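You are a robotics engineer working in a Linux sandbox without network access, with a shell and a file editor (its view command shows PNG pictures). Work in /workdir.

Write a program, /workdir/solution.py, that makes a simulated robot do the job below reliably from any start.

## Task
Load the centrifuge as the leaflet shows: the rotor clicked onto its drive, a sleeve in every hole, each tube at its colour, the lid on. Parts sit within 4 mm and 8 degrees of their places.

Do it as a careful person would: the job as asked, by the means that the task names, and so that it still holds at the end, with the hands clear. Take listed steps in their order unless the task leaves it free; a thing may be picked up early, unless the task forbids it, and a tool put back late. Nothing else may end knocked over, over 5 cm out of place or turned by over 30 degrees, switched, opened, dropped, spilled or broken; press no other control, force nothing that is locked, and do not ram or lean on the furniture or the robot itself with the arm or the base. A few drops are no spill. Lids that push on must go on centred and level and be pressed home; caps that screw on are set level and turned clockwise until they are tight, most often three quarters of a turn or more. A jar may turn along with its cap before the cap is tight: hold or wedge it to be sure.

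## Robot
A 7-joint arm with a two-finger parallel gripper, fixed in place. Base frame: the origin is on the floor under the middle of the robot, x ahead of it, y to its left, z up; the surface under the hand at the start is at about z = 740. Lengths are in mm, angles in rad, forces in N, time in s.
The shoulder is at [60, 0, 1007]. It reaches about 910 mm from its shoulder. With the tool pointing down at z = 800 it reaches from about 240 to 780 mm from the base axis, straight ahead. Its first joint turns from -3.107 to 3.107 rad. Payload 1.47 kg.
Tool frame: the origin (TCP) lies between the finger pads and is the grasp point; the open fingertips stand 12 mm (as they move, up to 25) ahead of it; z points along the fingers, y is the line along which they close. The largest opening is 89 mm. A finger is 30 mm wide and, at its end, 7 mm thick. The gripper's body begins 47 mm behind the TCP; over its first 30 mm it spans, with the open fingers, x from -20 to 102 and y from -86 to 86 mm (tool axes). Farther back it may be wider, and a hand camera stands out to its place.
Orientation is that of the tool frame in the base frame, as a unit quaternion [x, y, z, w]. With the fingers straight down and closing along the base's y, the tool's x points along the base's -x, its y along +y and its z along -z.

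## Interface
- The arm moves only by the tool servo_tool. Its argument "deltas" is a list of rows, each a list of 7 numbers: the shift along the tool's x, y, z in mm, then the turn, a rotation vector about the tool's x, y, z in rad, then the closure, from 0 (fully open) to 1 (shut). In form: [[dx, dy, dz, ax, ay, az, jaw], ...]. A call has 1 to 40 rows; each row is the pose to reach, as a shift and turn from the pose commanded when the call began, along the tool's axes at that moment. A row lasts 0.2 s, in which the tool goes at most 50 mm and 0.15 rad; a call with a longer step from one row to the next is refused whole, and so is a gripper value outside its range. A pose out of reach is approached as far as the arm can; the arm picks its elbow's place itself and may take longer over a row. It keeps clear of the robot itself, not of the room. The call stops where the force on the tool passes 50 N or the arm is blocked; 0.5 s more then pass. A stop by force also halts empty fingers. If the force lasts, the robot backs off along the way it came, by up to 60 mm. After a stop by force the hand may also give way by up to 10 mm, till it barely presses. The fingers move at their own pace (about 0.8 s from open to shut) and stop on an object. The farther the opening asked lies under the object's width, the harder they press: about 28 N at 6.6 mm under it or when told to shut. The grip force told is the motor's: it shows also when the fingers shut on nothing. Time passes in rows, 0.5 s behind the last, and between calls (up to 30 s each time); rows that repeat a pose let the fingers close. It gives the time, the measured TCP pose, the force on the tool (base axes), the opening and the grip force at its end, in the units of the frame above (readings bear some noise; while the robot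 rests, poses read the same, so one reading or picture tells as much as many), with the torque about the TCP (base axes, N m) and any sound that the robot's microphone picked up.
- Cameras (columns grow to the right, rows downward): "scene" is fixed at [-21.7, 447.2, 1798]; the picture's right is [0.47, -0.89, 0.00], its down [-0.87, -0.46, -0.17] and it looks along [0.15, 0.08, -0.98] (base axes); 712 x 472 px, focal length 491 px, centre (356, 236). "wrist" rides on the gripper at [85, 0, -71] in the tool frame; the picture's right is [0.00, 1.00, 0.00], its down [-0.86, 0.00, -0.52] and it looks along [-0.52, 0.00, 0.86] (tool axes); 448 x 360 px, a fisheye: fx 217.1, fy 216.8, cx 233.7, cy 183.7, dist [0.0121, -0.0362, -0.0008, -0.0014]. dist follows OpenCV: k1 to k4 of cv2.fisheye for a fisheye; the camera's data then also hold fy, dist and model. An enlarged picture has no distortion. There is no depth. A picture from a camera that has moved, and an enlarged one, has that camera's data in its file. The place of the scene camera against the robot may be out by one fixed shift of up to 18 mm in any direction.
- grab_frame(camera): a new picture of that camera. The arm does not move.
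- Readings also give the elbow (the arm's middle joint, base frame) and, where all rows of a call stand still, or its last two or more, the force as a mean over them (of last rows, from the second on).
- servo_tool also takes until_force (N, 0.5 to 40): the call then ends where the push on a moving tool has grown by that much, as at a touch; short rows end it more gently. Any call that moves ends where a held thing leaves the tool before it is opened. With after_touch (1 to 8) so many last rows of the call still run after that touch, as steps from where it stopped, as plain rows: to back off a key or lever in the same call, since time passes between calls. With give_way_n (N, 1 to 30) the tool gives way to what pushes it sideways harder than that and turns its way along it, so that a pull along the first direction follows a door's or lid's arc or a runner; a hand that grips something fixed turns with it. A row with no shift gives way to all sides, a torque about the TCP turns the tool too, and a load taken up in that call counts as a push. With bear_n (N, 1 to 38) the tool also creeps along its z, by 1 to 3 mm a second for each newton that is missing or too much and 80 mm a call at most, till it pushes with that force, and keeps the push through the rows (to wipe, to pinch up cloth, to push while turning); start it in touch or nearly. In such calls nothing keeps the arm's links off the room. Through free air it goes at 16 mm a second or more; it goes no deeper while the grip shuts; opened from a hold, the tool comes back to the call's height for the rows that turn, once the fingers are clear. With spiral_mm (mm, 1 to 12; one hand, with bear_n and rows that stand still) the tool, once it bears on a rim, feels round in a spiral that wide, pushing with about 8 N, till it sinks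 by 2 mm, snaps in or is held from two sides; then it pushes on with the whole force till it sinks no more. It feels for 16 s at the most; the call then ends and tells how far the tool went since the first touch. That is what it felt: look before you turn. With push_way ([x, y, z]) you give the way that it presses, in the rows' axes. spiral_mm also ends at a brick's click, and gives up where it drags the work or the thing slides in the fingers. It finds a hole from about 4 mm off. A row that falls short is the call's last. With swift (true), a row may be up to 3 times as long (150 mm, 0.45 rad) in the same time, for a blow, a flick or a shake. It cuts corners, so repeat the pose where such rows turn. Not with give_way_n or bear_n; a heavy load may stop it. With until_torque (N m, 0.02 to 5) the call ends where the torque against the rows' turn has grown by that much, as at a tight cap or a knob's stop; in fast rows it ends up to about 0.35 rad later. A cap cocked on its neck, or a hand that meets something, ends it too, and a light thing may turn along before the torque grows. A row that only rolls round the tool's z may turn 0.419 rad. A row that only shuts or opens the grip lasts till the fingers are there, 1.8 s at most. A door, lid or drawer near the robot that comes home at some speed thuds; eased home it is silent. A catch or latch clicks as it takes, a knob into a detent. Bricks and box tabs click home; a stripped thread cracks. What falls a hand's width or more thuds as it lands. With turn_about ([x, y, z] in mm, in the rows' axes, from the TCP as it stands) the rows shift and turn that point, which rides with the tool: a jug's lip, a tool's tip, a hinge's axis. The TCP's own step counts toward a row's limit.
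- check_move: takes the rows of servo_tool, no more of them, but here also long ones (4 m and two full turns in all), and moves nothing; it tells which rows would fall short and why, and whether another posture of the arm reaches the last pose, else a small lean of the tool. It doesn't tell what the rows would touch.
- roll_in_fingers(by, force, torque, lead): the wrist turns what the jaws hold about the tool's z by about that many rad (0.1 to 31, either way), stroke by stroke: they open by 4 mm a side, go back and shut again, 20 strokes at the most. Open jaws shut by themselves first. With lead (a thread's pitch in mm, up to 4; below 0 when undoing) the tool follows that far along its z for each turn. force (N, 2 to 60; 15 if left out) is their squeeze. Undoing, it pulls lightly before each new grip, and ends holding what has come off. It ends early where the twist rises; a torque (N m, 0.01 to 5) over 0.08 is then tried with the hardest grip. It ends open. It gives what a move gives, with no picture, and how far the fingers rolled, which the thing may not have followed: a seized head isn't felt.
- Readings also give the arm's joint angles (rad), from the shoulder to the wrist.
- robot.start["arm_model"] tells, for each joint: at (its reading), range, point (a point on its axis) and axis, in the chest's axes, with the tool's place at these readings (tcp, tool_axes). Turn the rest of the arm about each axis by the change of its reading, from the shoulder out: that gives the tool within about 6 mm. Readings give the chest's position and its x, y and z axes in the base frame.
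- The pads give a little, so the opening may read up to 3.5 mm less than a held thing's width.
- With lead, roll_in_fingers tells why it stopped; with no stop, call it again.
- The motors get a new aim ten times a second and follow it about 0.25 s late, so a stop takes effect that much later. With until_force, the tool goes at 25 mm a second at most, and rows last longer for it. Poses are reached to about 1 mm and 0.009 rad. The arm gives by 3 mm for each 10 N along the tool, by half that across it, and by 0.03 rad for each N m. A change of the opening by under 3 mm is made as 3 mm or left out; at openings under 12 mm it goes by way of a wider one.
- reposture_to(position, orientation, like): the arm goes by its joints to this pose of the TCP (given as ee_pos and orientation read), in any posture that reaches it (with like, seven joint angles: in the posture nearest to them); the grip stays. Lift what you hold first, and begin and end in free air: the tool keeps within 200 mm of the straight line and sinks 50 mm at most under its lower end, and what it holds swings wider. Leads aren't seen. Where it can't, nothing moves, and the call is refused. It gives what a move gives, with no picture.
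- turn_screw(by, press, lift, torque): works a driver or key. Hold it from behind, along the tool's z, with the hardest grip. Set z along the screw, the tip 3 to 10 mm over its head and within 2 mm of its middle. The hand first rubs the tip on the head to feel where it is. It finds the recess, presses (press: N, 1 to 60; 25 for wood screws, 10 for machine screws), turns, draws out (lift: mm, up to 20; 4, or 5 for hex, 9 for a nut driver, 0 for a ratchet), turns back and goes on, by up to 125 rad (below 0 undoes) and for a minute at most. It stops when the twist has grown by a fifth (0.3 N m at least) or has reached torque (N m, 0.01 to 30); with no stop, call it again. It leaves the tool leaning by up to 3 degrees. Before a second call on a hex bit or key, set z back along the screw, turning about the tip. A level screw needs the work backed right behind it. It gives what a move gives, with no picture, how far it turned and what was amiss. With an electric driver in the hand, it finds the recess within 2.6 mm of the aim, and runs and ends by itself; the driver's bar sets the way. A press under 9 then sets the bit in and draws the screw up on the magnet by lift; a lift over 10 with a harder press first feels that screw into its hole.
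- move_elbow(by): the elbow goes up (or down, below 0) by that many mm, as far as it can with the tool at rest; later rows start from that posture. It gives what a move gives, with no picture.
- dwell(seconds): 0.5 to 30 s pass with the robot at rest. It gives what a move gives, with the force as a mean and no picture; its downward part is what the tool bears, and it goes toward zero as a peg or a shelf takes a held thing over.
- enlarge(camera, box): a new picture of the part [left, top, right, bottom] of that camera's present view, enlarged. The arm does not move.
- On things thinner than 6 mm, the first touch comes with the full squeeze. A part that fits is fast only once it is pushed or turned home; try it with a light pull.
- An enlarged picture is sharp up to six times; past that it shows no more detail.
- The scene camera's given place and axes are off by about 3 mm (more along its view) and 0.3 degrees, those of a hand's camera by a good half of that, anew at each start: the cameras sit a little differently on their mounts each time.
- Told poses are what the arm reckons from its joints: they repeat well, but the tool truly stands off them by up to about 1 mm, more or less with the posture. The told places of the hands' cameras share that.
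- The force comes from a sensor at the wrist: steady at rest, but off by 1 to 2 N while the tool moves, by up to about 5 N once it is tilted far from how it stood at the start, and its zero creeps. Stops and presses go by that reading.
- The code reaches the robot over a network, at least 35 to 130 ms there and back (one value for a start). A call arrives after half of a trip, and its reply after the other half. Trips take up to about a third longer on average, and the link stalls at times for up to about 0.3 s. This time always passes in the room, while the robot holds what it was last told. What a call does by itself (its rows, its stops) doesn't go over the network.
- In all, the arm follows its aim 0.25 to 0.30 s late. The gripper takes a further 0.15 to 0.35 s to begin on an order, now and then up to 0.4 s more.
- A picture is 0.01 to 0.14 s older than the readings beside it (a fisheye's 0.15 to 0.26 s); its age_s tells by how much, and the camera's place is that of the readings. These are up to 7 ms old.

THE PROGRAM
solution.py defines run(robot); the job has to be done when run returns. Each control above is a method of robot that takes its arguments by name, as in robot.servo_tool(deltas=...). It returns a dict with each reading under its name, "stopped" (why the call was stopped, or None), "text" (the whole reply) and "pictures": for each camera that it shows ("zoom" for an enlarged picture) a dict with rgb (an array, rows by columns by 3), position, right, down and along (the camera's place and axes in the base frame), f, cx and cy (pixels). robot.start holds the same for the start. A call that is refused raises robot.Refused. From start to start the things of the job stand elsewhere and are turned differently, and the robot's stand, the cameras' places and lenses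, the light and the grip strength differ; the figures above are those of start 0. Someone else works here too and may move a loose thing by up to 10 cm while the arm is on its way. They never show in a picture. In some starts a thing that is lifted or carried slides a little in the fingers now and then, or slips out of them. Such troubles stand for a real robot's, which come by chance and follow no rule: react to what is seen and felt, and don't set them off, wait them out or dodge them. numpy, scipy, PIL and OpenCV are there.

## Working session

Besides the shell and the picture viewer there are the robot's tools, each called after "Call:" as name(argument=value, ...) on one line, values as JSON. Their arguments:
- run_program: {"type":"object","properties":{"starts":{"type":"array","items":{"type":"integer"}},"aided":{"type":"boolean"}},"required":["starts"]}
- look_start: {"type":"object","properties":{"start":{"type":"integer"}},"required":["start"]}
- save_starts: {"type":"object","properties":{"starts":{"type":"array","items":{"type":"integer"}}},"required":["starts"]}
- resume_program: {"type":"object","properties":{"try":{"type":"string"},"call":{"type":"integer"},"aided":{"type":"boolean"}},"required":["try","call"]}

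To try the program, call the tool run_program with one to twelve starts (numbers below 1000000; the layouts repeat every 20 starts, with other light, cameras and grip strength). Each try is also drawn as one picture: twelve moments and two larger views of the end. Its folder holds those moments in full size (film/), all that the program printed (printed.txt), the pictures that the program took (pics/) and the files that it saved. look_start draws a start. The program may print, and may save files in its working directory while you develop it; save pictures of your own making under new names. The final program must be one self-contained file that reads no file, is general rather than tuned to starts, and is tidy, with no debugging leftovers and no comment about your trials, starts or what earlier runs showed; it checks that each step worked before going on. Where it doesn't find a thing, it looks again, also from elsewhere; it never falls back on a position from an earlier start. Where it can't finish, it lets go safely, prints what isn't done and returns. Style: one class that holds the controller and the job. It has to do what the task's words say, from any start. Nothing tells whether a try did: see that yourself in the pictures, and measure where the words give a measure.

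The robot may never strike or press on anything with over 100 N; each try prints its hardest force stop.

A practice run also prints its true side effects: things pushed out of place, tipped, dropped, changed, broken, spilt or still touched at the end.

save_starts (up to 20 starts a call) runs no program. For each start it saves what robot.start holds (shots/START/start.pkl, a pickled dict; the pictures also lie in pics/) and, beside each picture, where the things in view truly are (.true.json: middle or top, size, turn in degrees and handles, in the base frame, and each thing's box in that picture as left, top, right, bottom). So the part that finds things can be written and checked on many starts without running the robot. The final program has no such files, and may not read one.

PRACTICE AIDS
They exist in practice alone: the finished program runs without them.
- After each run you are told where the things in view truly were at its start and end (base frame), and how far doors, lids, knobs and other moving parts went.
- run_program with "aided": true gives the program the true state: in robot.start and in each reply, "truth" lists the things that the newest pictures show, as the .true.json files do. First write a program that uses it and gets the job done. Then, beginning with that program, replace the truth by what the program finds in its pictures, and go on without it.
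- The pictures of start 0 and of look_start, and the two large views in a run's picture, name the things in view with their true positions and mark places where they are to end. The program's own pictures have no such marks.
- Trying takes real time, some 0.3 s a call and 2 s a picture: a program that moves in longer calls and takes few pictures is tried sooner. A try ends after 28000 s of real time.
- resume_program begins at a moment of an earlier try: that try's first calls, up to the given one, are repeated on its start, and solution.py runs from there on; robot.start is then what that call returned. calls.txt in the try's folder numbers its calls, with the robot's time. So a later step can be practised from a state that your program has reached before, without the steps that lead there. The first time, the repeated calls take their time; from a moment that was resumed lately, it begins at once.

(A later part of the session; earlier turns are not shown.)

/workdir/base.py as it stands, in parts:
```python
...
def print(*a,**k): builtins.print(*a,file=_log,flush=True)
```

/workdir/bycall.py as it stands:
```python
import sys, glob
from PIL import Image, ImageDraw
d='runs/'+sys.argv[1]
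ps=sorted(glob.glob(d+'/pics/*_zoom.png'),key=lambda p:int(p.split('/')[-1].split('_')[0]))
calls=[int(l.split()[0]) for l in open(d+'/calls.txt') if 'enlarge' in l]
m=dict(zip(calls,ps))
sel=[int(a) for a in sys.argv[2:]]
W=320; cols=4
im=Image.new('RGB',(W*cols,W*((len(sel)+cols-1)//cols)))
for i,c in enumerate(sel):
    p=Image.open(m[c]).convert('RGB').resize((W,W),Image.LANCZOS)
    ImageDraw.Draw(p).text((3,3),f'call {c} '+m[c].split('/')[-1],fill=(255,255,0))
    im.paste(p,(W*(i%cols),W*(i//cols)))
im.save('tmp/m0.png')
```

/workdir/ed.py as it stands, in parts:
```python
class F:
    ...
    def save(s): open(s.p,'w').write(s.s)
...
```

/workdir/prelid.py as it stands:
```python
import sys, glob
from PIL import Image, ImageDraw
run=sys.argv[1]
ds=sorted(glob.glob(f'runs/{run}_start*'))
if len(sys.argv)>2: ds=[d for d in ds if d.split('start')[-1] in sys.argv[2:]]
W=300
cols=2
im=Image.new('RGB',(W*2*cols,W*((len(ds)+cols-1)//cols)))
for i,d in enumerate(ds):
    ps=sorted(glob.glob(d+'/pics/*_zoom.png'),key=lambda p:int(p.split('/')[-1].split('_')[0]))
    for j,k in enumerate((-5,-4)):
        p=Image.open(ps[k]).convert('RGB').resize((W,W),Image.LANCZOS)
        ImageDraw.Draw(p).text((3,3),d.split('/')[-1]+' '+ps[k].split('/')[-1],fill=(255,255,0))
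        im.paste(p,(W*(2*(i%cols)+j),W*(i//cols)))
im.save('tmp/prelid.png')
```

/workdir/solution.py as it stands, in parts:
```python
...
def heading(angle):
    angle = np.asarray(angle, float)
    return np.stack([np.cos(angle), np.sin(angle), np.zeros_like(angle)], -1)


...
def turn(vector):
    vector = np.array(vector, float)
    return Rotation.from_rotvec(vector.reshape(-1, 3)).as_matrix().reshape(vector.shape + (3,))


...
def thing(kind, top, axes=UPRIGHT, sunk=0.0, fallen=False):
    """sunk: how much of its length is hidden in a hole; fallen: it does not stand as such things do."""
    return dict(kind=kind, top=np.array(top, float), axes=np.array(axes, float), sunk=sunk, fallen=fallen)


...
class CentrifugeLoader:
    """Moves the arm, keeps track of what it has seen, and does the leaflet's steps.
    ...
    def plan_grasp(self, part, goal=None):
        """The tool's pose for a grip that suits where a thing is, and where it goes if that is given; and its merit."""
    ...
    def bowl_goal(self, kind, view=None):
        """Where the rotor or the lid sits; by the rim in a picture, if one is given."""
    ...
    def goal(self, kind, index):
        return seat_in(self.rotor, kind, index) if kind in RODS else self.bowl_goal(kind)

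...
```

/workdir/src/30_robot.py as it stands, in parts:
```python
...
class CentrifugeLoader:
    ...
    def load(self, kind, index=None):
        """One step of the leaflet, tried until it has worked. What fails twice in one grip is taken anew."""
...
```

View /workdir/tmp/m0.png

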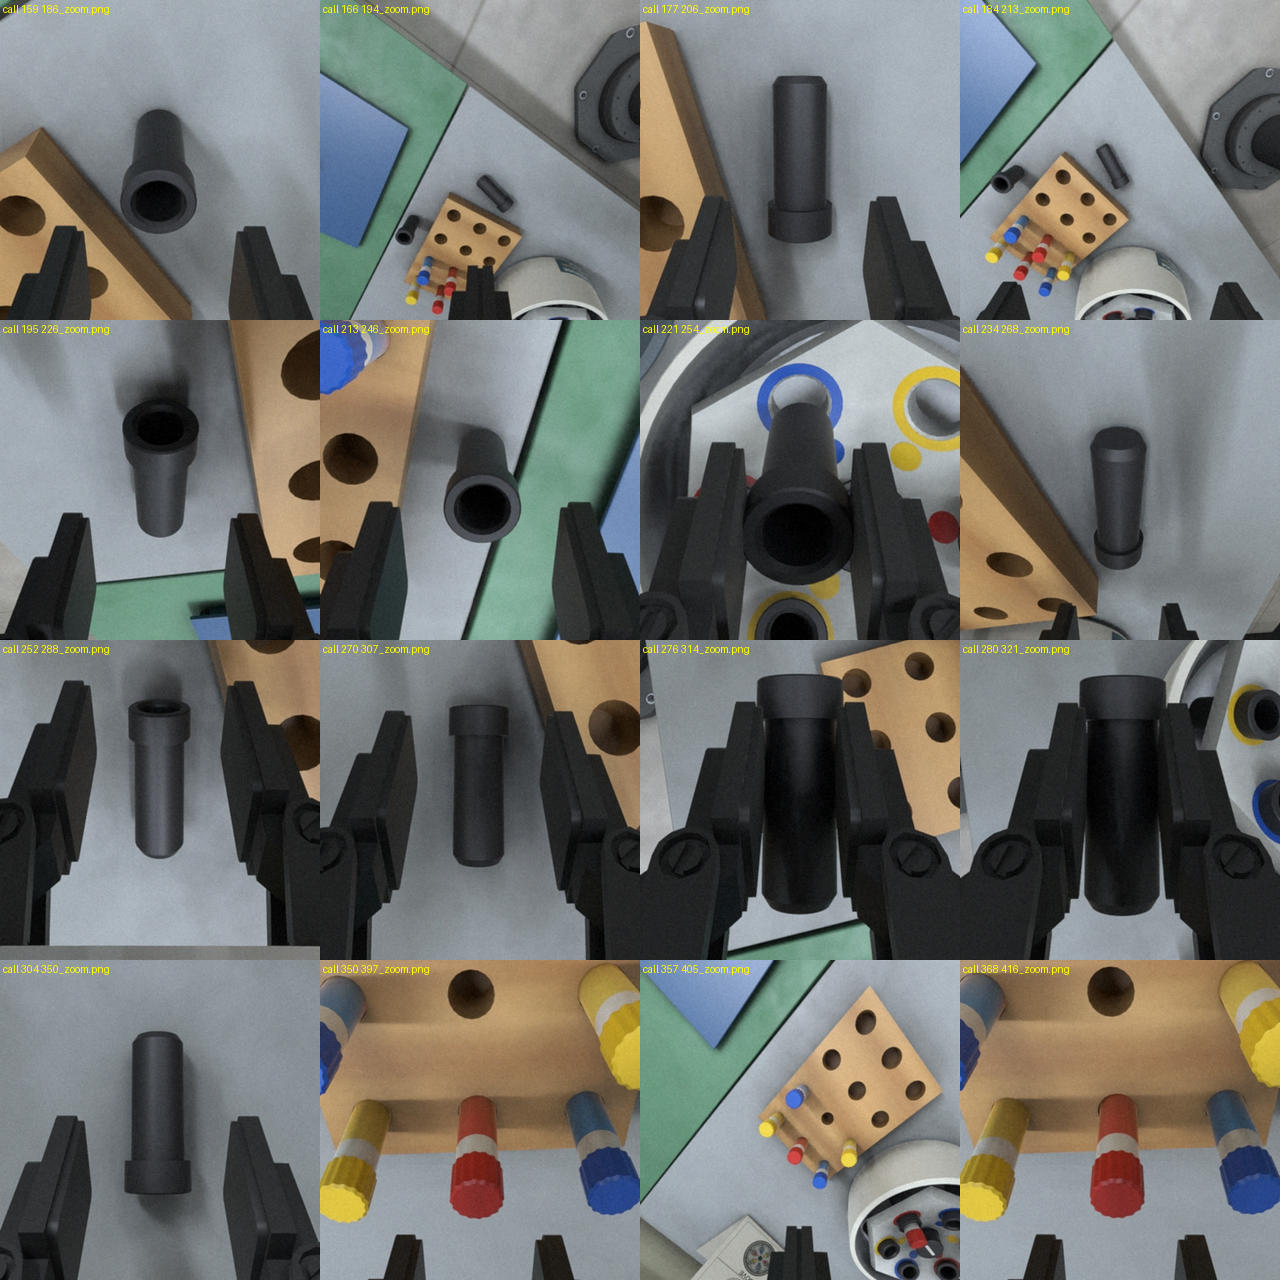

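Call:
run_program(starts=[413,414,415,416,417,418,419,428,432,440,442,448], aided=false)

```text
start 413: the program ran to its end; ended at 491 s after 345 calls; force stops 0; side effects: none; picture: runs/038_start413/film.png
truly, at the start (base frame, mm): tube sleeve middle [304.0, -34.0, 771.0], turned -177.0 degrees; red sample tube middle [535.0, -146.0, 785.0], turned -91.0 degrees; tube sleeve middle [391.0, -144.0, 775.0], turned -91.0 degrees; yellow sample tube middle [487.0, -99.0, 785.0], turned -91.0 degrees; tube sleeve middle [259.0, -97.0, 771.0], turned 15.0 degrees; blue sample tube middle [486.0, -191.0, 785.0], turned -91.0 degrees; tube sleeve middle [439.0, -99.0, 775.0], turned -91.0 degrees; red sample tube middle [487.0, -145.0, 785.0], turned -91.0 degrees; tube sleeve middle [439.0, -144.0, 775.0], turned -91.0 degrees; yellow sample tube middle [534.0, -192.0, 785.0], turned -91.0 degrees; tube sleeve middle [438.0, -190.0, 775.0], turned -91.0 degrees; blue sample tube middle [535.0, -100.0, 785.0], turned -91.0 degrees; centrifuge lid middle [575.0, 291.0, 777.0], turned -90.0 degrees; centrifuge rotor middle [352.0, 294.0, 761.0], turned -100.0 degrees; black test lead middle [450.0, 436.0, 743.0]; black banana plug middle [307.0, 414.0, 747.0], turned -90.0 degrees
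truly, at the end (base frame, mm): centrifuge lid middle [444.0, 75.0, 882.0], turned -90.0 degrees; bench centrifuge middle [445.0, 75.0, 796.0], turned -90.0 degrees; centrifuge tube rack middle [461.0, -145.0, 755.0], turned -91.0 degrees; leaflet middle [791.0, 110.0, 873.0], turned -88.0 degrees

start 414: the program ran to its end; ended at 517 s after 347 calls; force stops 0; side effects: none; picture: runs/038_start414/film.png
truly, at the start (base frame, mm): tube sleeve middle [429.0, 127.0, 771.0], turned 101.0 degrees; red sample tube middle [675.0, 69.0, 785.0], turned -84.0 degrees; tube sleeve middle [532.0, 54.0, 775.0], turned -84.0 degrees; yellow sample tube middle [623.0, 110.0, 785.0], turned -84.0 degrees; tube sleeve middle [422.0, 72.0, 771.0], turned 2.0 degrees; blue sample tube middle [632.0, 19.0, 785.0], turned -84.0 degrees; tube sleeve middle [575.0, 105.0, 775.0], turned -84.0 degrees; red sample tube middle [628.0, 64.0, 785.0], turned -84.0 degrees; tube sleeve middle [580.0, 59.0, 775.0], turned -84.0 degrees; yellow sample tube middle [680.0, 24.0, 785.0], turned -84.0 degrees; tube sleeve middle [585.0, 14.0, 775.0], turned -84.0 degrees; blue sample tube middle [670.0, 115.0, 785.0], turned -84.0 degrees; centrifuge lid middle [699.0, 476.0, 777.0], turned -91.0 degrees; centrifuge rotor middle [488.0, 490.0, 761.0], turned -99.0 degrees; tin lid middle [560.0, -190.0, 757.0], turned -90.0 degrees; centrifuge tube rack middle [604.0, 62.0, 755.0], turned -84.0 degrees
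truly, at the end (base frame, mm): centrifuge lid middle [596.0, 275.0, 882.0], turned -90.0 degrees; bench centrifuge middle [595.0, 275.0, 796.0], turned -90.0 degrees; centrifuge tube rack middle [603.0, 62.0, 755.0], turned -84.0 degrees; leaflet middle [940.0, 285.0, 873.0], turned -87.0 degrees

start 415: the program ran to its end; ended at 486 s after 350 calls; force stops 0; side effects: none; picture: runs/038_start415/film.png
truly, at the start (base frame, mm): tube sleeve middle [233.0, 352.0, 771.0], turned 105.0 degrees; red sample tube middle [504.0, 482.0, 785.0], turned -35.0 degrees; tube sleeve middle [368.0, 279.0, 771.0], turned -111.0 degrees; yellow sample tube middle [439.0, 470.0, 785.0], turned -35.0 degrees; tube sleeve middle [352.0, 229.0, 771.0], turned -140.0 degrees; blue sample tube middle [514.0, 417.0, 785.0], turned -35.0 degrees; tube sleeve middle [411.0, 431.0, 775.0], turned -35.0 degrees; red sample tube middle [476.0, 443.0, 785.0], turned -35.0 degrees; tube sleeve middle [449.0, 404.0, 775.0], turned -35.0 degrees; yellow sample tube middle [542.0, 456.0, 785.0], turned -35.0 degrees; tube sleeve middle [486.0, 377.0, 775.0], turned -35.0 degrees; blue sample tube middle [467.0, 509.0, 785.0], turned -35.0 degrees; centrifuge lid middle [240.0, 786.0, 777.0], turned -40.0 degrees; centrifuge rotor middle [77.0, 626.0, 761.0], turned -137.0 degrees; black banana plug middle [-41.0, 686.0, 747.0], turned -45.0 degrees
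truly, at the end (base frame, mm): centrifuge lid middle [297.0, 545.0, 882.0], turned -40.0 degrees; bench centrifuge middle [297.0, 544.0, 796.0], turned -45.0 degrees; centrifuge tube rack middle [462.0, 424.0, 755.0], turned -35.0 degrees; leaflet middle [601.0, 761.0, 873.0], turned -46.0 degrees

start 416: the program ran to its end; ended at 481 s after 346 calls; force stops 0; side effects: none; picture: runs/038_start416/film.png
truly, at the start (base frame, mm): tube sleeve middle [247.0, 293.0, 771.0], turned 175.0 degrees; red sample tube middle [504.0, 409.0, 785.0], turned -43.0 degrees; tube sleeve middle [406.0, 303.0, 775.0], turned -43.0 degrees; yellow sample tube middle [438.0, 405.0, 785.0], turned -43.0 degrees; tube sleeve middle [383.0, 239.0, 771.0], turned -100.0 degrees; blue sample tube middle [505.0, 342.0, 785.0], turned -43.0 degrees; tube sleeve middle [405.0, 370.0, 775.0], turned -43.0 degrees; red sample tube middle [471.0, 374.0, 785.0], turned -43.0 degrees; tube sleeve middle [439.0, 338.0, 775.0], turned -43.0 degrees; yellow sample tube middle [538.0, 378.0, 785.0], turned -43.0 degrees; tube sleeve middle [499.0, 264.0, 771.0], turned 72.0 degrees; blue sample tube middle [470.0, 440.0, 785.0], turned -43.0 degrees; centrifuge lid middle [233.0, 693.0, 777.0], turned -45.0 degrees; centrifuge rotor middle [69.0, 553.0, 761.0], turned -30.0 degrees; centrifuge tube rack middle [455.0, 356.0, 755.0], turned -43.0 degrees; bench centrifuge middle [297.0, 474.0, 796.0], turned -45.0 degrees
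truly, at the end (base frame, mm): centrifuge lid middle [298.0, 474.0, 882.0], turned -45.0 degrees; bench centrifuge middle [297.0, 474.0, 796.0], turned -45.0 degrees; centrifuge tube rack middle [454.0, 355.0, 755.0], turned -43.0 degrees; leaflet middle [560.0, 687.0, 873.0], turned -48.0 degrees

start 417: the program ran to its end; ended at 479 s after 357 calls; force stops 0; side effects: none; picture: runs/038_start417/film.png
truly, at the start (base frame, mm): tube sleeve middle [246.0, -209.0, 771.0], turned 174.0 degrees; red sample tube middle [351.0, -436.0, 785.0], turned -134.0 degrees; tube sleeve middle [190.0, -289.0, 771.0], turned 54.0 degrees; yellow sample tube middle [348.0, -370.0, 785.0], turned -134.0 degrees; tube sleeve middle [138.0, -363.0, 771.0], turned 81.0 degrees; blue sample tube middle [284.0, -436.0, 785.0], turned -134.0 degrees; tube sleeve middle [314.0, -336.0, 775.0], turned -134.0 degrees; red sample tube middle [316.0, -403.0, 785.0], turned -134.0 degrees; tube sleeve middle [282.0, -369.0, 775.0], turned -134.0 degrees; yellow sample tube middle [319.0, -469.0, 785.0], turned -134.0 degrees; tube sleeve middle [218.0, -450.0, 771.0], turned -65.0 degrees; blue sample tube middle [383.0, -403.0, 785.0], turned -134.0 degrees; centrifuge lid middle [674.0, -180.0, 777.0], turned -135.0 degrees; centrifuge rotor middle [512.0, -46.0, 761.0], turned 43.0 degrees; bench centrifuge middle [438.0, -262.0, 796.0], turned -135.0 degrees; centrifuge tube rack middle [299.0, -386.0, 755.0], turned -134.0 degrees
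truly, at the end (base frame, mm): centrifuge lid middle [439.0, -261.0, 882.0], turned -135.0 degrees; bench centrifuge middle [438.0, -262.0, 796.0], turned -135.0 degrees; centrifuge tube rack middle [299.0, -386.0, 755.0], turned -134.0 degrees; leaflet middle [652.0, -513.0, 873.0], turned -138.0 degrees

start 418: the program ran to its end; ended at 625 s after 435 calls; force stops 0; side effects: none; picture: runs/038_start418/film.png
truly, at the start (base frame, mm): tube sleeve middle [274.0, 387.0, 771.0], turned 28.0 degrees; red sample tube middle [558.0, 472.0, 785.0], turned -46.0 degrees; tube sleeve middle [337.0, 341.0, 771.0], turned -6.0 degrees; yellow sample tube middle [491.0, 472.0, 785.0], turned -46.0 degrees; tube sleeve middle [387.0, 271.0, 771.0], turned -7.0 degrees; blue sample tube middle [555.0, 406.0, 785.0], turned -46.0 degrees; tube sleeve middle [457.0, 439.0, 775.0], turned -46.0 degrees; red sample tube middle [523.0, 439.0, 785.0], turned -46.0 degrees; tube sleeve middle [488.0, 406.0, 775.0], turned -46.0 degrees; yellow sample tube middle [589.0, 439.0, 785.0], turned -46.0 degrees; tube sleeve middle [520.0, 373.0, 775.0], turned -46.0 degrees; blue sample tube middle [526.0, 505.0, 785.0], turned -46.0 degrees; centrifuge lid middle [285.0, 768.0, 777.0], turned -46.0 degrees; centrifuge rotor middle [142.0, 589.0, 761.0], turned -49.0 degrees; bench centrifuge middle [368.0, 544.0, 796.0], turned -45.0 degrees; centrifuge tube rack middle [506.0, 422.0, 755.0], turned -46.0 degrees
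truly, at the end (base frame, mm): centrifuge lid middle [368.0, 545.0, 882.0], turned -45.0 degrees; bench centrifuge middle [368.0, 544.0, 796.0], turned -45.0 degrees; centrifuge tube rack middle [505.0, 421.0, 755.0], turned -46.0 degrees; leaflet middle [547.0, 822.0, 873.0], turned -46.0 degrees

start 419: the program ran to its end; ended at 478 s after 350 calls; force stops 0; side effects: none; picture: runs/038_start419/film.png
truly, at the start (base frame, mm): tube sleeve middle [414.0, 68.0, 771.0], turned -120.0 degrees; red sample tube middle [591.0, 21.0, 785.0], turned -90.0 degrees; tube sleeve middle [346.0, 2.0, 771.0], turned -70.0 degrees; yellow sample tube middle [543.0, 67.0, 785.0], turned -90.0 degrees; tube sleeve middle [390.0, -61.0, 771.0], turned 17.0 degrees; blue sample tube middle [542.0, -25.0, 785.0], turned -90.0 degrees; tube sleeve middle [495.0, 67.0, 775.0], turned -90.0 degrees; red sample tube middle [543.0, 21.0, 785.0], turned -90.0 degrees; tube sleeve middle [495.0, 21.0, 775.0], turned -90.0 degrees; yellow sample tube middle [590.0, -25.0, 785.0], turned -90.0 degrees; tube sleeve middle [494.0, -25.0, 775.0], turned -90.0 degrees; blue sample tube middle [591.0, 67.0, 785.0], turned -90.0 degrees; centrifuge lid middle [599.0, 430.0, 777.0], turned -88.0 degrees; centrifuge rotor middle [370.0, 434.0, 761.0], turned -97.0 degrees; bench centrifuge middle [495.0, 225.0, 796.0], turned -90.0 degrees; black banana plug middle [356.0, 564.0, 747.0], turned -90.0 degrees
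truly, at the end (base frame, mm): centrifuge lid middle [495.0, 225.0, 882.0], turned -88.0 degrees; bench centrifuge middle [495.0, 225.0, 796.0], turned -90.0 degrees; centrifuge tube rack middle [518.0, 21.0, 755.0], turned -90.0 degrees; leaflet middle [831.0, 251.0, 873.0], turned -86.0 degrees

start 428: the program ran to its end; ended at 497 s after 362 calls; force stops 0; side effects: none; picture: runs/038_start428/film.png
truly, at the start (base frame, mm): tube sleeve middle [403.0, 400.0, 771.0], turned 55.0 degrees; red sample tube middle [413.0, 609.0, 785.0], turned 3.0 degrees; tube sleeve middle [419.0, 465.0, 775.0], turned 3.0 degrees; yellow sample tube middle [369.0, 559.0, 785.0], turned 3.0 degrees; tube sleeve middle [460.0, 402.0, 771.0], turned 168.0 degrees; blue sample tube middle [461.0, 564.0, 785.0], turned 3.0 degrees; tube sleeve middle [371.0, 511.0, 775.0], turned 3.0 degrees; red sample tube middle [415.0, 561.0, 785.0], turned 3.0 degrees; tube sleeve middle [417.0, 513.0, 775.0], turned 3.0 degrees; yellow sample tube middle [459.0, 611.0, 785.0], turned 3.0 degrees; tube sleeve middle [515.0, 523.0, 771.0], turned -36.0 degrees; blue sample tube middle [367.0, 607.0, 785.0], turned 3.0 degrees; centrifuge lid middle [8.0, 664.0, 777.0], turned 1.0 degrees; centrifuge rotor middle [5.0, 420.0, 761.0], turned -5.0 degrees; centrifuge tube rack middle [416.0, 537.0, 755.0], turned 3.0 degrees; bench centrifuge middle [225.0, 545.0, 796.0], turned 0.0 degrees
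truly, at the end (base frame, mm): centrifuge lid middle [226.0, 545.0, 882.0], turned 1.0 degrees; bench centrifuge middle [225.0, 545.0, 796.0], turned 0.0 degrees; centrifuge tube rack middle [416.0, 537.0, 755.0], turned 3.0 degrees; leaflet middle [164.0, 908.0, 873.0], turned -2.0 degrees; black banana plug middle [-114.0, 407.0, 747.0], turned 0.0 degrees

start 432: the program ran to its end; ended at 496 s after 348 calls; force stops 0; side effects: none; picture: runs/038_start432/film.png
truly, at the start (base frame, mm): tube sleeve middle [453.0, 217.0, 771.0], turned 145.0 degrees; red sample tube middle [690.0, 84.0, 785.0], turned -87.0 degrees; tube sleeve middle [437.0, 119.0, 771.0], turned -42.0 degrees; yellow sample tube middle [640.0, 128.0, 785.0], turned -87.0 degrees; tube sleeve middle [490.0, 57.0, 771.0], turned -11.0 degrees; blue sample tube middle [645.0, 36.0, 785.0], turned -87.0 degrees; tube sleeve middle [592.0, 126.0, 775.0], turned -87.0 degrees; red sample tube middle [642.0, 82.0, 785.0], turned -87.0 degrees; tube sleeve middle [594.0, 80.0, 775.0], turned -87.0 degrees; yellow sample tube middle [693.0, 38.0, 785.0], turned -87.0 degrees; tube sleeve middle [597.0, 34.0, 775.0], turned -87.0 degrees; blue sample tube middle [688.0, 130.0, 785.0], turned -87.0 degrees; centrifuge lid middle [694.0, 490.0, 777.0], turned 91.0 degrees; centrifuge rotor middle [479.0, 486.0, 761.0], turned -95.0 degrees; bench centrifuge middle [595.0, 275.0, 796.0], turned -90.0 degrees
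truly, at the end (base frame, mm): centrifuge lid middle [595.0, 276.0, 882.0], turned 91.0 degrees; bench centrifuge middle [595.0, 275.0, 796.0], turned -90.0 degrees; centrifuge tube rack middle [618.0, 81.0, 755.0], turned -87.0 degrees; leaflet middle [953.0, 298.0, 873.0], turned -92.0 degrees

start 440: the program ran to its end; ended at 471 s after 354 calls; force stops 0; side effects: none; picture: runs/038_start440/film.png
truly, at the start (base frame, mm): tube sleeve middle [83.0, 431.0, 771.0], turned 155.0 degrees; red sample tube middle [394.0, 480.0, 785.0], turned -52.0 degrees; tube sleeve middle [211.0, 362.0, 771.0], turned 30.0 degrees; yellow sample tube middle [328.0, 487.0, 785.0], turned -52.0 degrees; tube sleeve middle [189.0, 314.0, 771.0], turned -136.0 degrees; blue sample tube middle [384.0, 414.0, 785.0], turned -52.0 degrees; tube sleeve middle [290.0, 458.0, 775.0], turned -52.0 degrees; red sample tube middle [356.0, 451.0, 785.0], turned -52.0 degrees; tube sleeve middle [318.0, 421.0, 775.0], turned -52.0 degrees; yellow sample tube middle [422.0, 444.0, 785.0], turned -52.0 degrees; tube sleeve middle [346.0, 385.0, 775.0], turned -52.0 degrees; blue sample tube middle [366.0, 516.0, 785.0], turned -52.0 degrees; centrifuge lid middle [112.0, 808.0, 777.0], turned -48.0 degrees; centrifuge rotor middle [-45.0, 658.0, 761.0], turned -132.0 degrees; bench centrifuge middle [191.0, 580.0, 796.0], turned -45.0 degrees; black banana plug middle [-147.0, 722.0, 747.0], turned -45.0 degrees
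truly, at the end (base frame, mm): centrifuge lid middle [192.0, 580.0, 882.0], turned -48.0 degrees; bench centrifuge middle [191.0, 580.0, 796.0], turned -45.0 degrees; centrifuge tube rack middle [337.0, 436.0, 755.0], turned -52.0 degrees; leaflet middle [407.0, 860.0, 873.0], turned -50.0 degrees

start 442: the program ran to its end; ended at 564 s after 401 calls; force stops 0; side effects: none; picture: runs/038_start442/film.png
truly, at the start (base frame, mm): tube sleeve middle [287.0, 402.0, 771.0], turned -14.0 degrees; red sample tube middle [554.0, 524.0, 785.0], turned -45.0 degrees; tube sleeve middle [399.0, 362.0, 771.0], turned -161.0 degrees; yellow sample tube middle [488.0, 523.0, 785.0], turned -45.0 degrees; tube sleeve middle [404.0, 276.0, 771.0], turned 34.0 degrees; blue sample tube middle [553.0, 457.0, 785.0], turned -45.0 degrees; tube sleeve middle [454.0, 489.0, 775.0], turned -45.0 degrees; red sample tube middle [520.0, 490.0, 785.0], turned -45.0 degrees; tube sleeve middle [486.0, 456.0, 775.0], turned -45.0 degrees; yellow sample tube middle [587.0, 491.0, 785.0], turned -45.0 degrees; tube sleeve middle [460.0, 328.0, 771.0], turned -149.0 degrees; blue sample tube middle [522.0, 556.0, 785.0], turned -45.0 degrees; centrifuge lid middle [269.0, 799.0, 777.0], turned -45.0 degrees; centrifuge rotor middle [106.0, 660.0, 761.0], turned -146.0 degrees; black banana plug middle [-5.0, 722.0, 747.0], turned -45.0 degrees; black banana plug middle [-36.0, 753.0, 747.0], turned -45.0 degrees
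truly, at the end (base frame, mm): centrifuge lid middle [332.0, 581.0, 882.0], turned -56.0 degrees; bench centrifuge middle [332.0, 580.0, 796.0], turned -45.0 degrees; centrifuge tube rack middle [503.0, 473.0, 755.0], turned -45.0 degrees; leaflet middle [592.0, 793.0, 873.0], turned -48.0 degrees

start 448: the program ran to its end; ended at 524 s after 359 calls; force stops 0; side effects: none; picture: runs/038_start448/film.png
truly, at the start (base frame, mm): tube sleeve middle [403.0, 400.0, 771.0], turned 55.0 degrees; red sample tube middle [413.0, 609.0, 785.0], turned 3.0 degrees; tube sleeve middle [419.0, 465.0, 775.0], turned 3.0 degrees; yellow sample tube middle [369.0, 559.0, 785.0], turned 3.0 degrees; tube sleeve middle [460.0, 402.0, 771.0], turned 168.0 degrees; blue sample tube middle [461.0, 564.0, 785.0], turned 3.0 degrees; tube sleeve middle [371.0, 511.0, 775.0], turned 3.0 degrees; red sample tube middle [415.0, 561.0, 785.0], turned 3.0 degrees; tube sleeve middle [417.0, 513.0, 775.0], turned 3.0 degrees; yellow sample tube middle [459.0, 611.0, 785.0], turned 3.0 degrees; tube sleeve middle [515.0, 523.0, 771.0], turned -36.0 degrees; blue sample tube middle [367.0, 607.0, 785.0], turned 3.0 degrees; centrifuge lid middle [8.0, 664.0, 777.0], turned 1.0 degrees; centrifuge rotor middle [5.0, 420.0, 761.0], turned -5.0 degrees; bench centrifuge middle [225.0, 545.0, 796.0], turned 0.0 degrees; centrifuge tube rack middle [416.0, 537.0, 755.0], turned 3.0 degrees
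truly, at the end (base frame, mm): centrifuge lid middle [226.0, 546.0, 882.0], turned 1.0 degrees; bench centrifuge middle [225.0, 545.0, 796.0], turned 0.0 degrees; centrifuge tube rack middle [416.0, 537.0, 755.0], turned 2.0 degrees; leaflet middle [164.0, 908.0, 873.0], turned -2.0 degrees; black banana plug middle [-114.0, 407.0, 747.0], turned 0.0 degrees
```

```bash
cd /workdir && cat runs/038_start*/printed.txt; cat > prelid.py <<'E'
import sys, glob
from PIL import Image, ImageDraw
ds=[d for run in sys.argv[1:] for d in sorted(glob.glob(f'runs/{run}_start*'))]
W=260; cols=4
im=Image.new('RGB',(W*cols,W*((len(ds)+cols-1)//cols)))
for i,d in enumerate(ds):
    ps=sorted(glob.glob(d+'/pics/*_zoom.png'),key=lambda p:int(p.split('/')[-1].split('_')[0]))
    p=Image.open(ps[-4]).convert('RGB').resize((W,W),Image.LANCZOS)
    ImageDraw.Draw(p).text((3,3),d.split('/')[-1],fill=(255,255,0))
    im.paste(p,(W*(i%cols),W*(i//cols)))
im.save('tmp/prelid.png')
E
python3 prelid.py 038
cat > pattern.py <<'E'
# compact call pattern of runs: s servo, r reposture, L look; S = servo over 12 s; '|' = long computing
import sys, glob, re
for d in [d for a in sys.argv[1:] for d in sorted(glob.glob(f'runs/{a}*'))]:
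    out='';t0=0;marks=[]
    for l in open(d+'/calls.txt'):
        n,t,_,c=l.split()[:4]; t=float(t)
        ch={'servo_tool':'s','reposture_to':'r','enlarge':'L','dwell':''}[c]
        if t-t0>8.5: ch=f'[{n}:{t-t0:.0f}s]'+ch
        out+=ch;t0=t
    out=out.replace('srsLssssrsLLssssLs','.').replace('srsLssssrrsLLssssLs',':')
    print(d.split('/')[-1],out)
E
python3 pattern.py 036 037 038
```

```text
036_start400 rLrLrLrLrLrLrLrLrLrLrLsrsLssssrsLsssssssssrL.rsLsssssrsLLssssLrL.rsLsssssrsLLssssLssrsLsssssrsLLssssLs.......srsLssssrsLssssrLs
036_start401 rLrLrLrLrLrLrLrLrLrLrLsrsLsssssrsLsssssssssrLsrsLsssssrsLLssssLsrsLsssssrsLLssssL...srsLsssssrsLLssssLs....srsLsssssrrrsLLssssLssrsLssssrsLLsLLssssLssrsLssssssrsLssssrLs
036_start402 rLrLrLrLrLrLrLrLrLrLrLsrsLsssssrsLsssssssssrL.rsLssssrsLLssssLsrsLsssssrrsLLssssL.srsLsssssrsLLssssLssrsLsssssrsLLssssLs...srsLssssrsLLsLLssssLssrsLssssrrrsLLssssLs.srsLsssssrsLssssrLs
036_start403 rLrLrLrLrLrLrLrLrLrLrLsrsLssssrsLsssssssssrL..rsLssssrsLLssssLs..srsLssssrsLLsLLssssL..srsLssssrsLLsLLssssLs...srsLsssssrsLssssrLs
036_start404 rLrLrLrLrLrLrLrLrLrLrLsrsLsssssrsLsssssssssssrLsrsLsssssrsLLssssLsrsLsssssrsLLssssLsrsLsssssrsLLssssLssrsLsssssrsLLssssLs..srsLsssssrsLLssssLssrsLsssssrsLLssssLssrsLsssssrsLLssssLs..srsLsssssrsLLssssLssrsLssssssrsLssssrLs
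036_start405 rLrLrLrLrLrLrLrLrLrLrLsrsLssssrsLsssssssssrL.rsLssssrsLLssssLsrsLsssssrrsLLssssLsrsLsssssrsLLssssLs.....srsLsssssrsLLssssLssrsLssssrrrsLLssssLssrsLsssssrsLLssssLssrsLsssssrsLssssrLs
037_start406 rLrLrLrLrLrLrLrLrLrLrLsrsLssssrsLsssssssssrL.rsLssssrsLLssssL.srsLssssrsLLsssssssLssrsLssssrsLLsss[166:16s]ssssLssrsLssssrrLrLrL[192:11s]srsLssssrsLLsssssssLrL...srsLsssssrsLLssssLs..srsLssssrsLssssrLs
037_start407 rLrLrLrLrLrLrLrLrLrLrsLsrsLssssrsLsssssssssrLsrsLsssssrsLLssssL.rsLsssssrsLLssssLs.....:srsLsssssrsLLssssLs..srsLssssrsLssssrLs
037_start408 rLrLrLrLrLrLrLrLrLrLrLsrsLssssrsLsss[50:19s]ssssssssrLsrsLssssrsLLssssLrLsrsLssssrsLLsss[103:22s]ssssLss..srsLssssrLrLrL[173:17s]srsLssssrLrLrL[191:20s]srsLssssrLrLrL[209:20s].rsLssssrLrLrL[248:21s]srsLssssrLrLrL[266:18s]srsLssssLrrLrrLrsssssrLrLrL[300:10s]srsLssssrsLLssssLrL.srsLssssrLrLrL[364:9s]...:.srsLssssrsLssssrLs
037_start409 rLrLrLrLrLrLrLrLrLrLrLsrsLssssrsLssssssssssssrL.rsLsssssrsLLssssL...rsLssssrsLLssssLs......srsLssssrsLssssrLs
037_start410 rLrLrLrLrLrLrLrLrLrLrLsrsLssssrsLsss[50:19s]ssssssssrL.rsLssssrsLLsss[100:22s]ssssLsssrsLssssrsLLsssssssL..rsLsssssrsLLssssLs..srsLsssssrsLLssssLssrsLsssssrsLLssssLssrsLsssssrsLLssssLssrsLsssssrsLLssssLssrsLssssrsLssssrLs
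037_start411 rLrLrLrLrLrLrLrLrLrLrLsrsLssssrsLsssssssssrL.rsLssssrsLLssssLs.srsLsssssrsLLssssLs.srsLssssrsLLsss[187:22s]ssssLs......srsLssssrsLssssrLs
037_start412 rLrLrLrLrLrLrLrLrLrLrLsrsLssssrsLsss[50:15s]sssssssssrL.rsLssssrsLLssssLs..rsLsssssrsLLssssLrL..srsLssssrsLLsLLssssLs.srsLssssrsLLsLLssssLs.:srsLssssssrsLssssrLs
038_start413 rLrLrLrLrLrLrLrLrLrLsrsLssssrsLssssssssrL.rsLssssrsLLssssLssrsLssssrsLLsss[116:9s]ssssLs..rsLssssrsLLssssL..srsLsssssrsLLsLLssssLs...srsLssssrsLssssrLs
038_start414 rLrLrLrLrLrLrLrLrLrLrLsrsLssssrsLsssssssssrL.rsLssssrsLLssssLssrsLsssssrsLLssssLs..rsLssssrsLLssssLs.....srsLssssrsLLsLLssssLssrsLssssrsLssssrLs
038_start415 rLrLrLrLrLrLrLrLrLrLrLsrsLssssrsLsssssssssrL.rsLssssrsLLssssLsrsLssssrsLLsLLssssL.rsLssssrsLLssssL.rsLssssrsLLssssLssrsLssssrsLLsLLssssLs..:.srsLsssssrsLssssrLs
038_start416 rLrLrLrLrLrLrLrLrLrLrLsrsLssssrsLssssssssrL.rsLssssrsLLssssLssrsLsssssrsLLssssLssrsLsssssrsLLssssLssrsLsssssrsLLssssLs....srsLsssssrsLLssssLs..srsLsssssrsLssssrLs
038_start417 rLrLrLrLrLrLrLrLrLrLrLsrsLssssrsLsssssssssssrL.rsLsssssrsLLssssLs...rsLsssssrsLLsss[189:23s]ssssLsssrsLsssssrsLLsLLssssLs..srsLsssssrsLLssssLs..srsLsssssrsLssssrLs
038_start418 rLrLrLrLrLrLrLrLrLrLrLsrsLssssrsLsssssssssrLsrsLsssssrsLLssssLsrsLsssssrLrLrL[100:14s]srsLssssrsLLsLLsLLsssssssLrLsrsLsssssrsLLssssLsrsLssssrsLLsss[177:16s]ssssLs......srsLssssrrLrsssssrLrLrL..srsLssssrLsrsLssssrLsrsLssssrsLssssrLs
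038_start419 rLrLrLrLrLrLrLrLrLrLrLsrsLssssrsLssssssssrLsrsLsssssrsLLssssLsrsLsssssrsLLssssLssrsLsssssrsLLsssssssLs..rsLssssrsLLssssLsrsLsssssrsLLssssLssrsLsssssrsLLssssLs.srsLsssssrsLLssssLssrsLsssssrsLLssssLssrsLsssssrsLLssssLssrsLssssrsLssssrLs
038_start428 rLrLrLrLrLrLrLrLrLrLrLsrsLssssrsLssssssssrLsrsLssssrsLLssssLrL.srsLssssrsLLsLLsLLssssL..srsLssssrrrsLLssssLsrsLsssssrsLLssssLs...:.srsLssssssrsLssssrLs
038_start432 rLrLrLrLrLrLrLrLrLrsLrLsrsLssssrsLsssssssssrL.rsLssssrsLLssssLs..srsLsssssrsLLssssLrL......:srsLssssrsLssssrLs
038_start440 rLrLrLrLrLrLrLrLrLrLrLsrsLsrLsrsLssssrsLsssssssssrLsrsLsssssrsLLssssL.rsLssssrsLLssssLssrsLssssrssLLsssssLs.....srsLsssssrsLLssssLs..srsLssssrsLssssrLs
038_start442 rLrLrLrLrLrLrLrLrLrLrLsrsLsssssrLsrsLssssrLsrsLsssssrsLsssssssssssrL.rsLssssrsLLssssLsrsLssssrrsLLssssL...:srsLssssrsLLsLLssssLs::srsLssssrrrsLLssssLs.srsLssssssrLsrsLsssssrsLssssrLs
038_start448 rLrLrLrLrLrLrLrLrLrLrLsrsLssssrsLsss[50:19s]ssssssssrL.rsLssssrsLLsssssssLs...srsLssssrrrsLLssssL....srsLssssrrsLLsLLssssLs.srsLsssssrsLssssrLs
```

View /workdir/tmp/prelid.png

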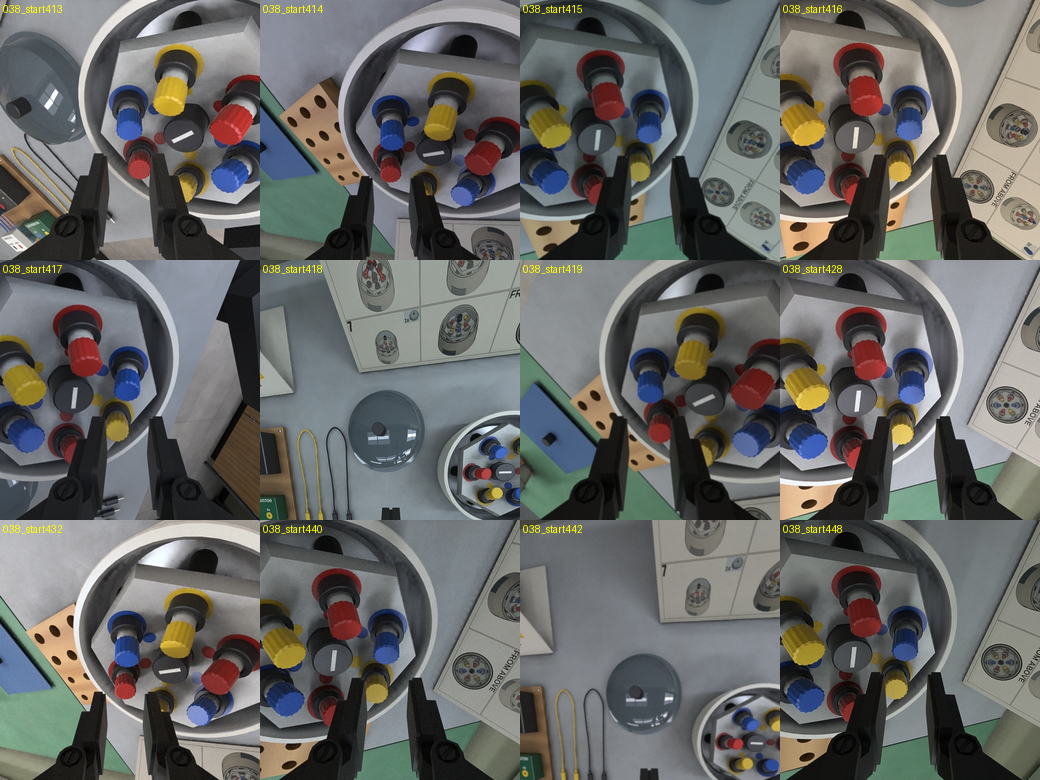

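```bash
cd /workdir && ls shots/0 shots/0/pics; python3 - <<'E'
import json,glob
for f in glob.glob('shots/0/**/*scene*.true.json',recursive=True):
    d=json.load(open(f))
    items=d if isinstance(d,list) else d.get('things',d)
    for t in items:
        if any(k in json.dumps(t) for k in ('lid','rotor','bench centrifuge','place')): print(json.dumps(t)[:400])
E
grep enlarge runs/038_start418/calls.txt | awk '{printf "%s ",$1}'; echo;  grep enlarge runs/038_start442/calls.txt | awk '{printf "%s ",$1}'; echo; grep enlarge runs/037_start406/calls.txt | awk '{printf "%s ",$1}'
```

```text
shots/0:
pics
start.pkl

shots/0/pics:
000_scene.json
000_scene.png
000_scene.true.json
000_wrist.json
000_wrist.png
000_wrist.true.json
{"name": "centrifuge lid", "centre": [112.0, 808.0, 777.0], "size": [190.0, 190.0, 74.0], "yaw": -48.0, "tilt": 0, "foot_top_z": [740.0, 814.0], "box": [199, 146, 286, 229]}
{"name": "centrifuge rotor", "centre": [-45.0, 658.0, 761.0], "size": [142.0, 164.0, 42.0], "yaw": -132.0, "tilt": 0, "foot_top_z": [740.0, 782.0], "box": [228, 243, 302, 319]}
{"name": "tin lid", "centre": [495.0, 226.0, 757.0], "size": [228.0, 228.0, 34.0], "yaw": -45.0, "tilt": 0, "foot_top_z": [740.0, 774.0], "box": [488, 110, 620, 220]}
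3 6 9 12 15 18 21 24 27 30 33 38 46 58 63 72 74 80 85 93 96 99 104 112 114 117 119 122 124 133 136 141 150 152 158 163 171 173 182 188 196 198 204 210 218 220 226 232 240 242 248 254 262 264 270 276 284 286 292 298 306 308 314 320 328 337 340 343 348 356 358 364 370 378 380 386 392 399 404 411 416 424 431 
3 6 9 12 15 18 21 24 27 30 33 38 46 51 58 63 72 86 91 99 101 107 112 120 122 128 133 142 144 150 155 163 165 171 177 185 187 193 199 207 209 215 221 230 232 238 244 252 254 257 259 265 271 280 282 288 294 303 305 311 317 327 329 335 341 349 351 357 363 372 377 386 393 
3 6 9 12 15 18 21 24 27 30 33 38 46 58 63 71 73 79 84 92 94 100 105 113 115 121 127 135 137 146 152 160 162 171 177 185 188 191 196 204 206 215 218 223 231 233 239 245 253 255 261 267 275 277 283 289 298 300 306 312 320 322 328 334 342 344 350 356 364 371 
```

```bash
cd /workdir && python3 bycall.py 038_start418 85 93 104 328 337 348 399 411 && cp tmp/m0.png tmp/a.png && python3 bycall.py 038_start442 46 58 372 372 && cp tmp/m0.png tmp/b.png && python3 bycall.py 037_start406 177 185 196 204 && python3 -c "
from PIL import Image
ims=[Image.open(f'tmp/{n}.png') for n in ('a','b','m0')]
H=sum(i.height for i in ims); o=Image.new('RGB',(1280,H)); y=0
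for i in ims: o.paste(i,(0,y)); y+=i.height
o.resize((1024,H*1024//1280)).save('tmp/m1.png')"
```

```text
(no output)
```

View /workdir/tmp/m1.png

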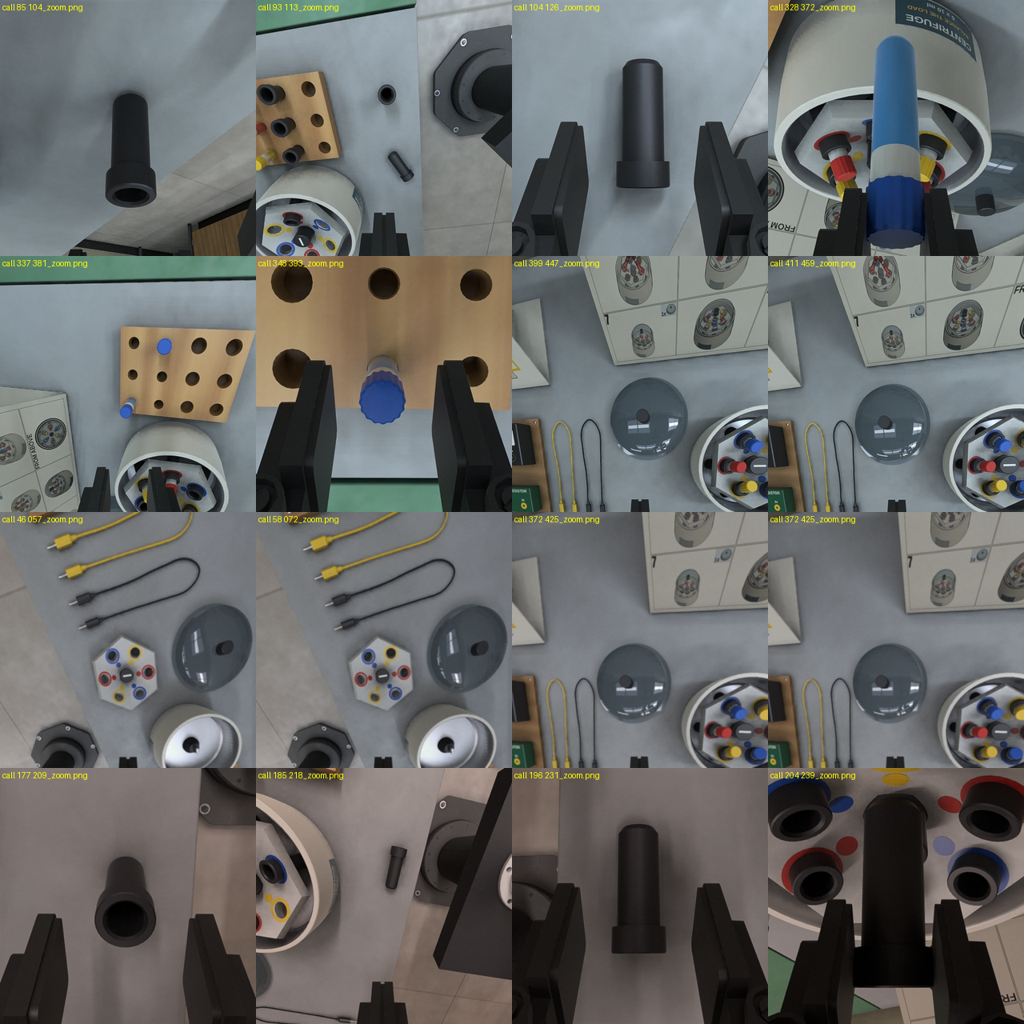

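```bash
cd /workdir; cat > tmp/reach.py <<'E'
import sys, pickle, numpy as np
sys.path.insert(0,'/workdir')
import solution as S
class Rb: pass
rb=Rb(); rb.start=pickle.load(open('/workdir/shots/12/start.pkl','rb'))
def job(bowl, yaw=0.0):
    j=S.CentrifugeLoader(rb); j.bowl=S.thing('bowl',[*bowl,S.BOWL_TOP]); j.key=S.thing('key',[*bowl,S.KEY_TOP],S.turn(S.Z*yaw)@S.UPRIGHT)
    return j
for ang in (0.0,0.6,1.2,-0.6):
    h=S.heading(ang)[:2]; row=[]
    for r in (820,850,870,890,910,930):
        j=job(S.heading(ang-0.2)[:2]*(r-195))
        lid=S.thing('lid',[*(h*r),814]); row.append((r,round(float(j.plan_grasp(lid,j.bowl_goal('lid'))[0]),1)))
    print('lid',ang,row)
for ang in (0.0,0.6,1.2,-0.6):
    h=S.heading(ang)[:2]; row=[]
    for r in (190,210,230,250,280):
        j=job(S.heading(ang+0.3)[:2]*(r+230)); j.rotor=j.bowl_goal('rotor')
        s=S.thing('sleeve',[*(h*r),802]); row.append((r,round(min(float(j.plan_grasp(s,j.goal('sleeve',i))[0]) for i in range(6)),1)))
    print('sleeve',ang,row)
for r in (400,440,480,660,700,740):
    out=[]
    for ang in (0.0,0.8,1.2,-0.6):
      for yaw in (0.0,0.5):
        j=job(S.heading(ang)[:2]*r,yaw); j.rotor=j.bowl_goal('rotor')
        t=S.thing('red',[*(S.heading(ang-0.33)[:2]*(r+50)),826],sunk=26)
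        s=S.thing('sleeve',[*(S.heading(ang-0.33)[:2]*(r-30)),806],sunk=26)
        m=[float(j.plan_grasp(s,j.goal('sleeve',i))[0]) for i in range(6)]
        j.loaded=[j.goal('sleeve',i) for i in range(6)]; mm=[]
        for i in (0,3,1,4,2,5):
            mm.append(float(j.plan_grasp(t,j.goal('red',i))[0])); j.loaded.append(j.goal('red',i))
        out.append((round(min(m),1),round(min(mm),1)))
    print('bowl',r,out)
E
OMP_NUM_THREADS=1 timeout 560 python3 tmp/reach.py
```

```text
lid 0.0 [(820, 6.3), (850, 4.3), (870, 5.1), (890, 5.8), (910, -3.1), (930, -30.0)]
lid 0.6 [(820, 8.0), (850, 5.2), (870, 6.1), (890, 2.7), (910, -30.0), (930, -30.0)]
lid 1.2 [(820, 9.1), (850, 6.6), (870, -3.4), (890, -30.0), (910, -30.0), (930, -30.0)]
lid -0.6 [(820, 8.0), (850, 5.2), (870, 5.9), (890, 2.7), (910, -30.0), (930, -30.0)]
sleeve 0.0 [(190, 4.9), (210, 4.9), (230, 4.9), (250, 4.8), (280, 4.1)]
sleeve 0.6 [(190, 4.7), (210, 4.7), (230, 4.9), (250, 4.9), (280, 4.2)]
sleeve 1.2 [(190, 4.9), (210, 4.9), (230, 3.7), (250, 4.9), (280, 4.9)]
sleeve -0.6 [(190, 4.9), (210, 4.8), (230, 4.9), (250, 4.8), (280, 4.9)]
bowl 400 [(4.8, 5.3), (4.9, 5.3), (4.9, 5.3), (4.9, 5.3), (4.9, 5.3), (4.9, 5.3), (4.9, 5.3), (4.9, 5.3)]
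bowl 440 [(4.8, 5.3), (4.9, 5.3), (4.9, 5.3), (4.9, 5.3), (4.9, 5.3), (4.9, 5.3), (4.9, 5.3), (4.9, 5.3)]
bowl 480 [(4.8, 5.3), (4.9, 5.3), (4.9, 5.3), (4.9, 5.3), (4.9, 5.3), (4.9, 5.3), (4.9, 5.3), (4.9, 5.3)]
bowl 660 [(3.8, 5.3), (4.9, 3.9), (4.9, 3.6), (4.4, 4.7), (4.9, 2.7), (4.9, 2.7), (4.9, 4.1), (4.9, 5.3)]
bowl 700 [(4.9, 5.3), (4.9, 4.7), (4.9, 2.7), (4.9, 4.1), (4.9, 1.1), (4.9, 2.7), (4.9, 2.7), (4.9, 4.7)]
bowl 740 [(4.9, 4.7), (4.9, 2.7), (4.7, 1.1), (4.7, 2.7), (4.7, -0.9), (4.7, -0.9), (4.9, 2.7), (4.7, 0.7)]
```

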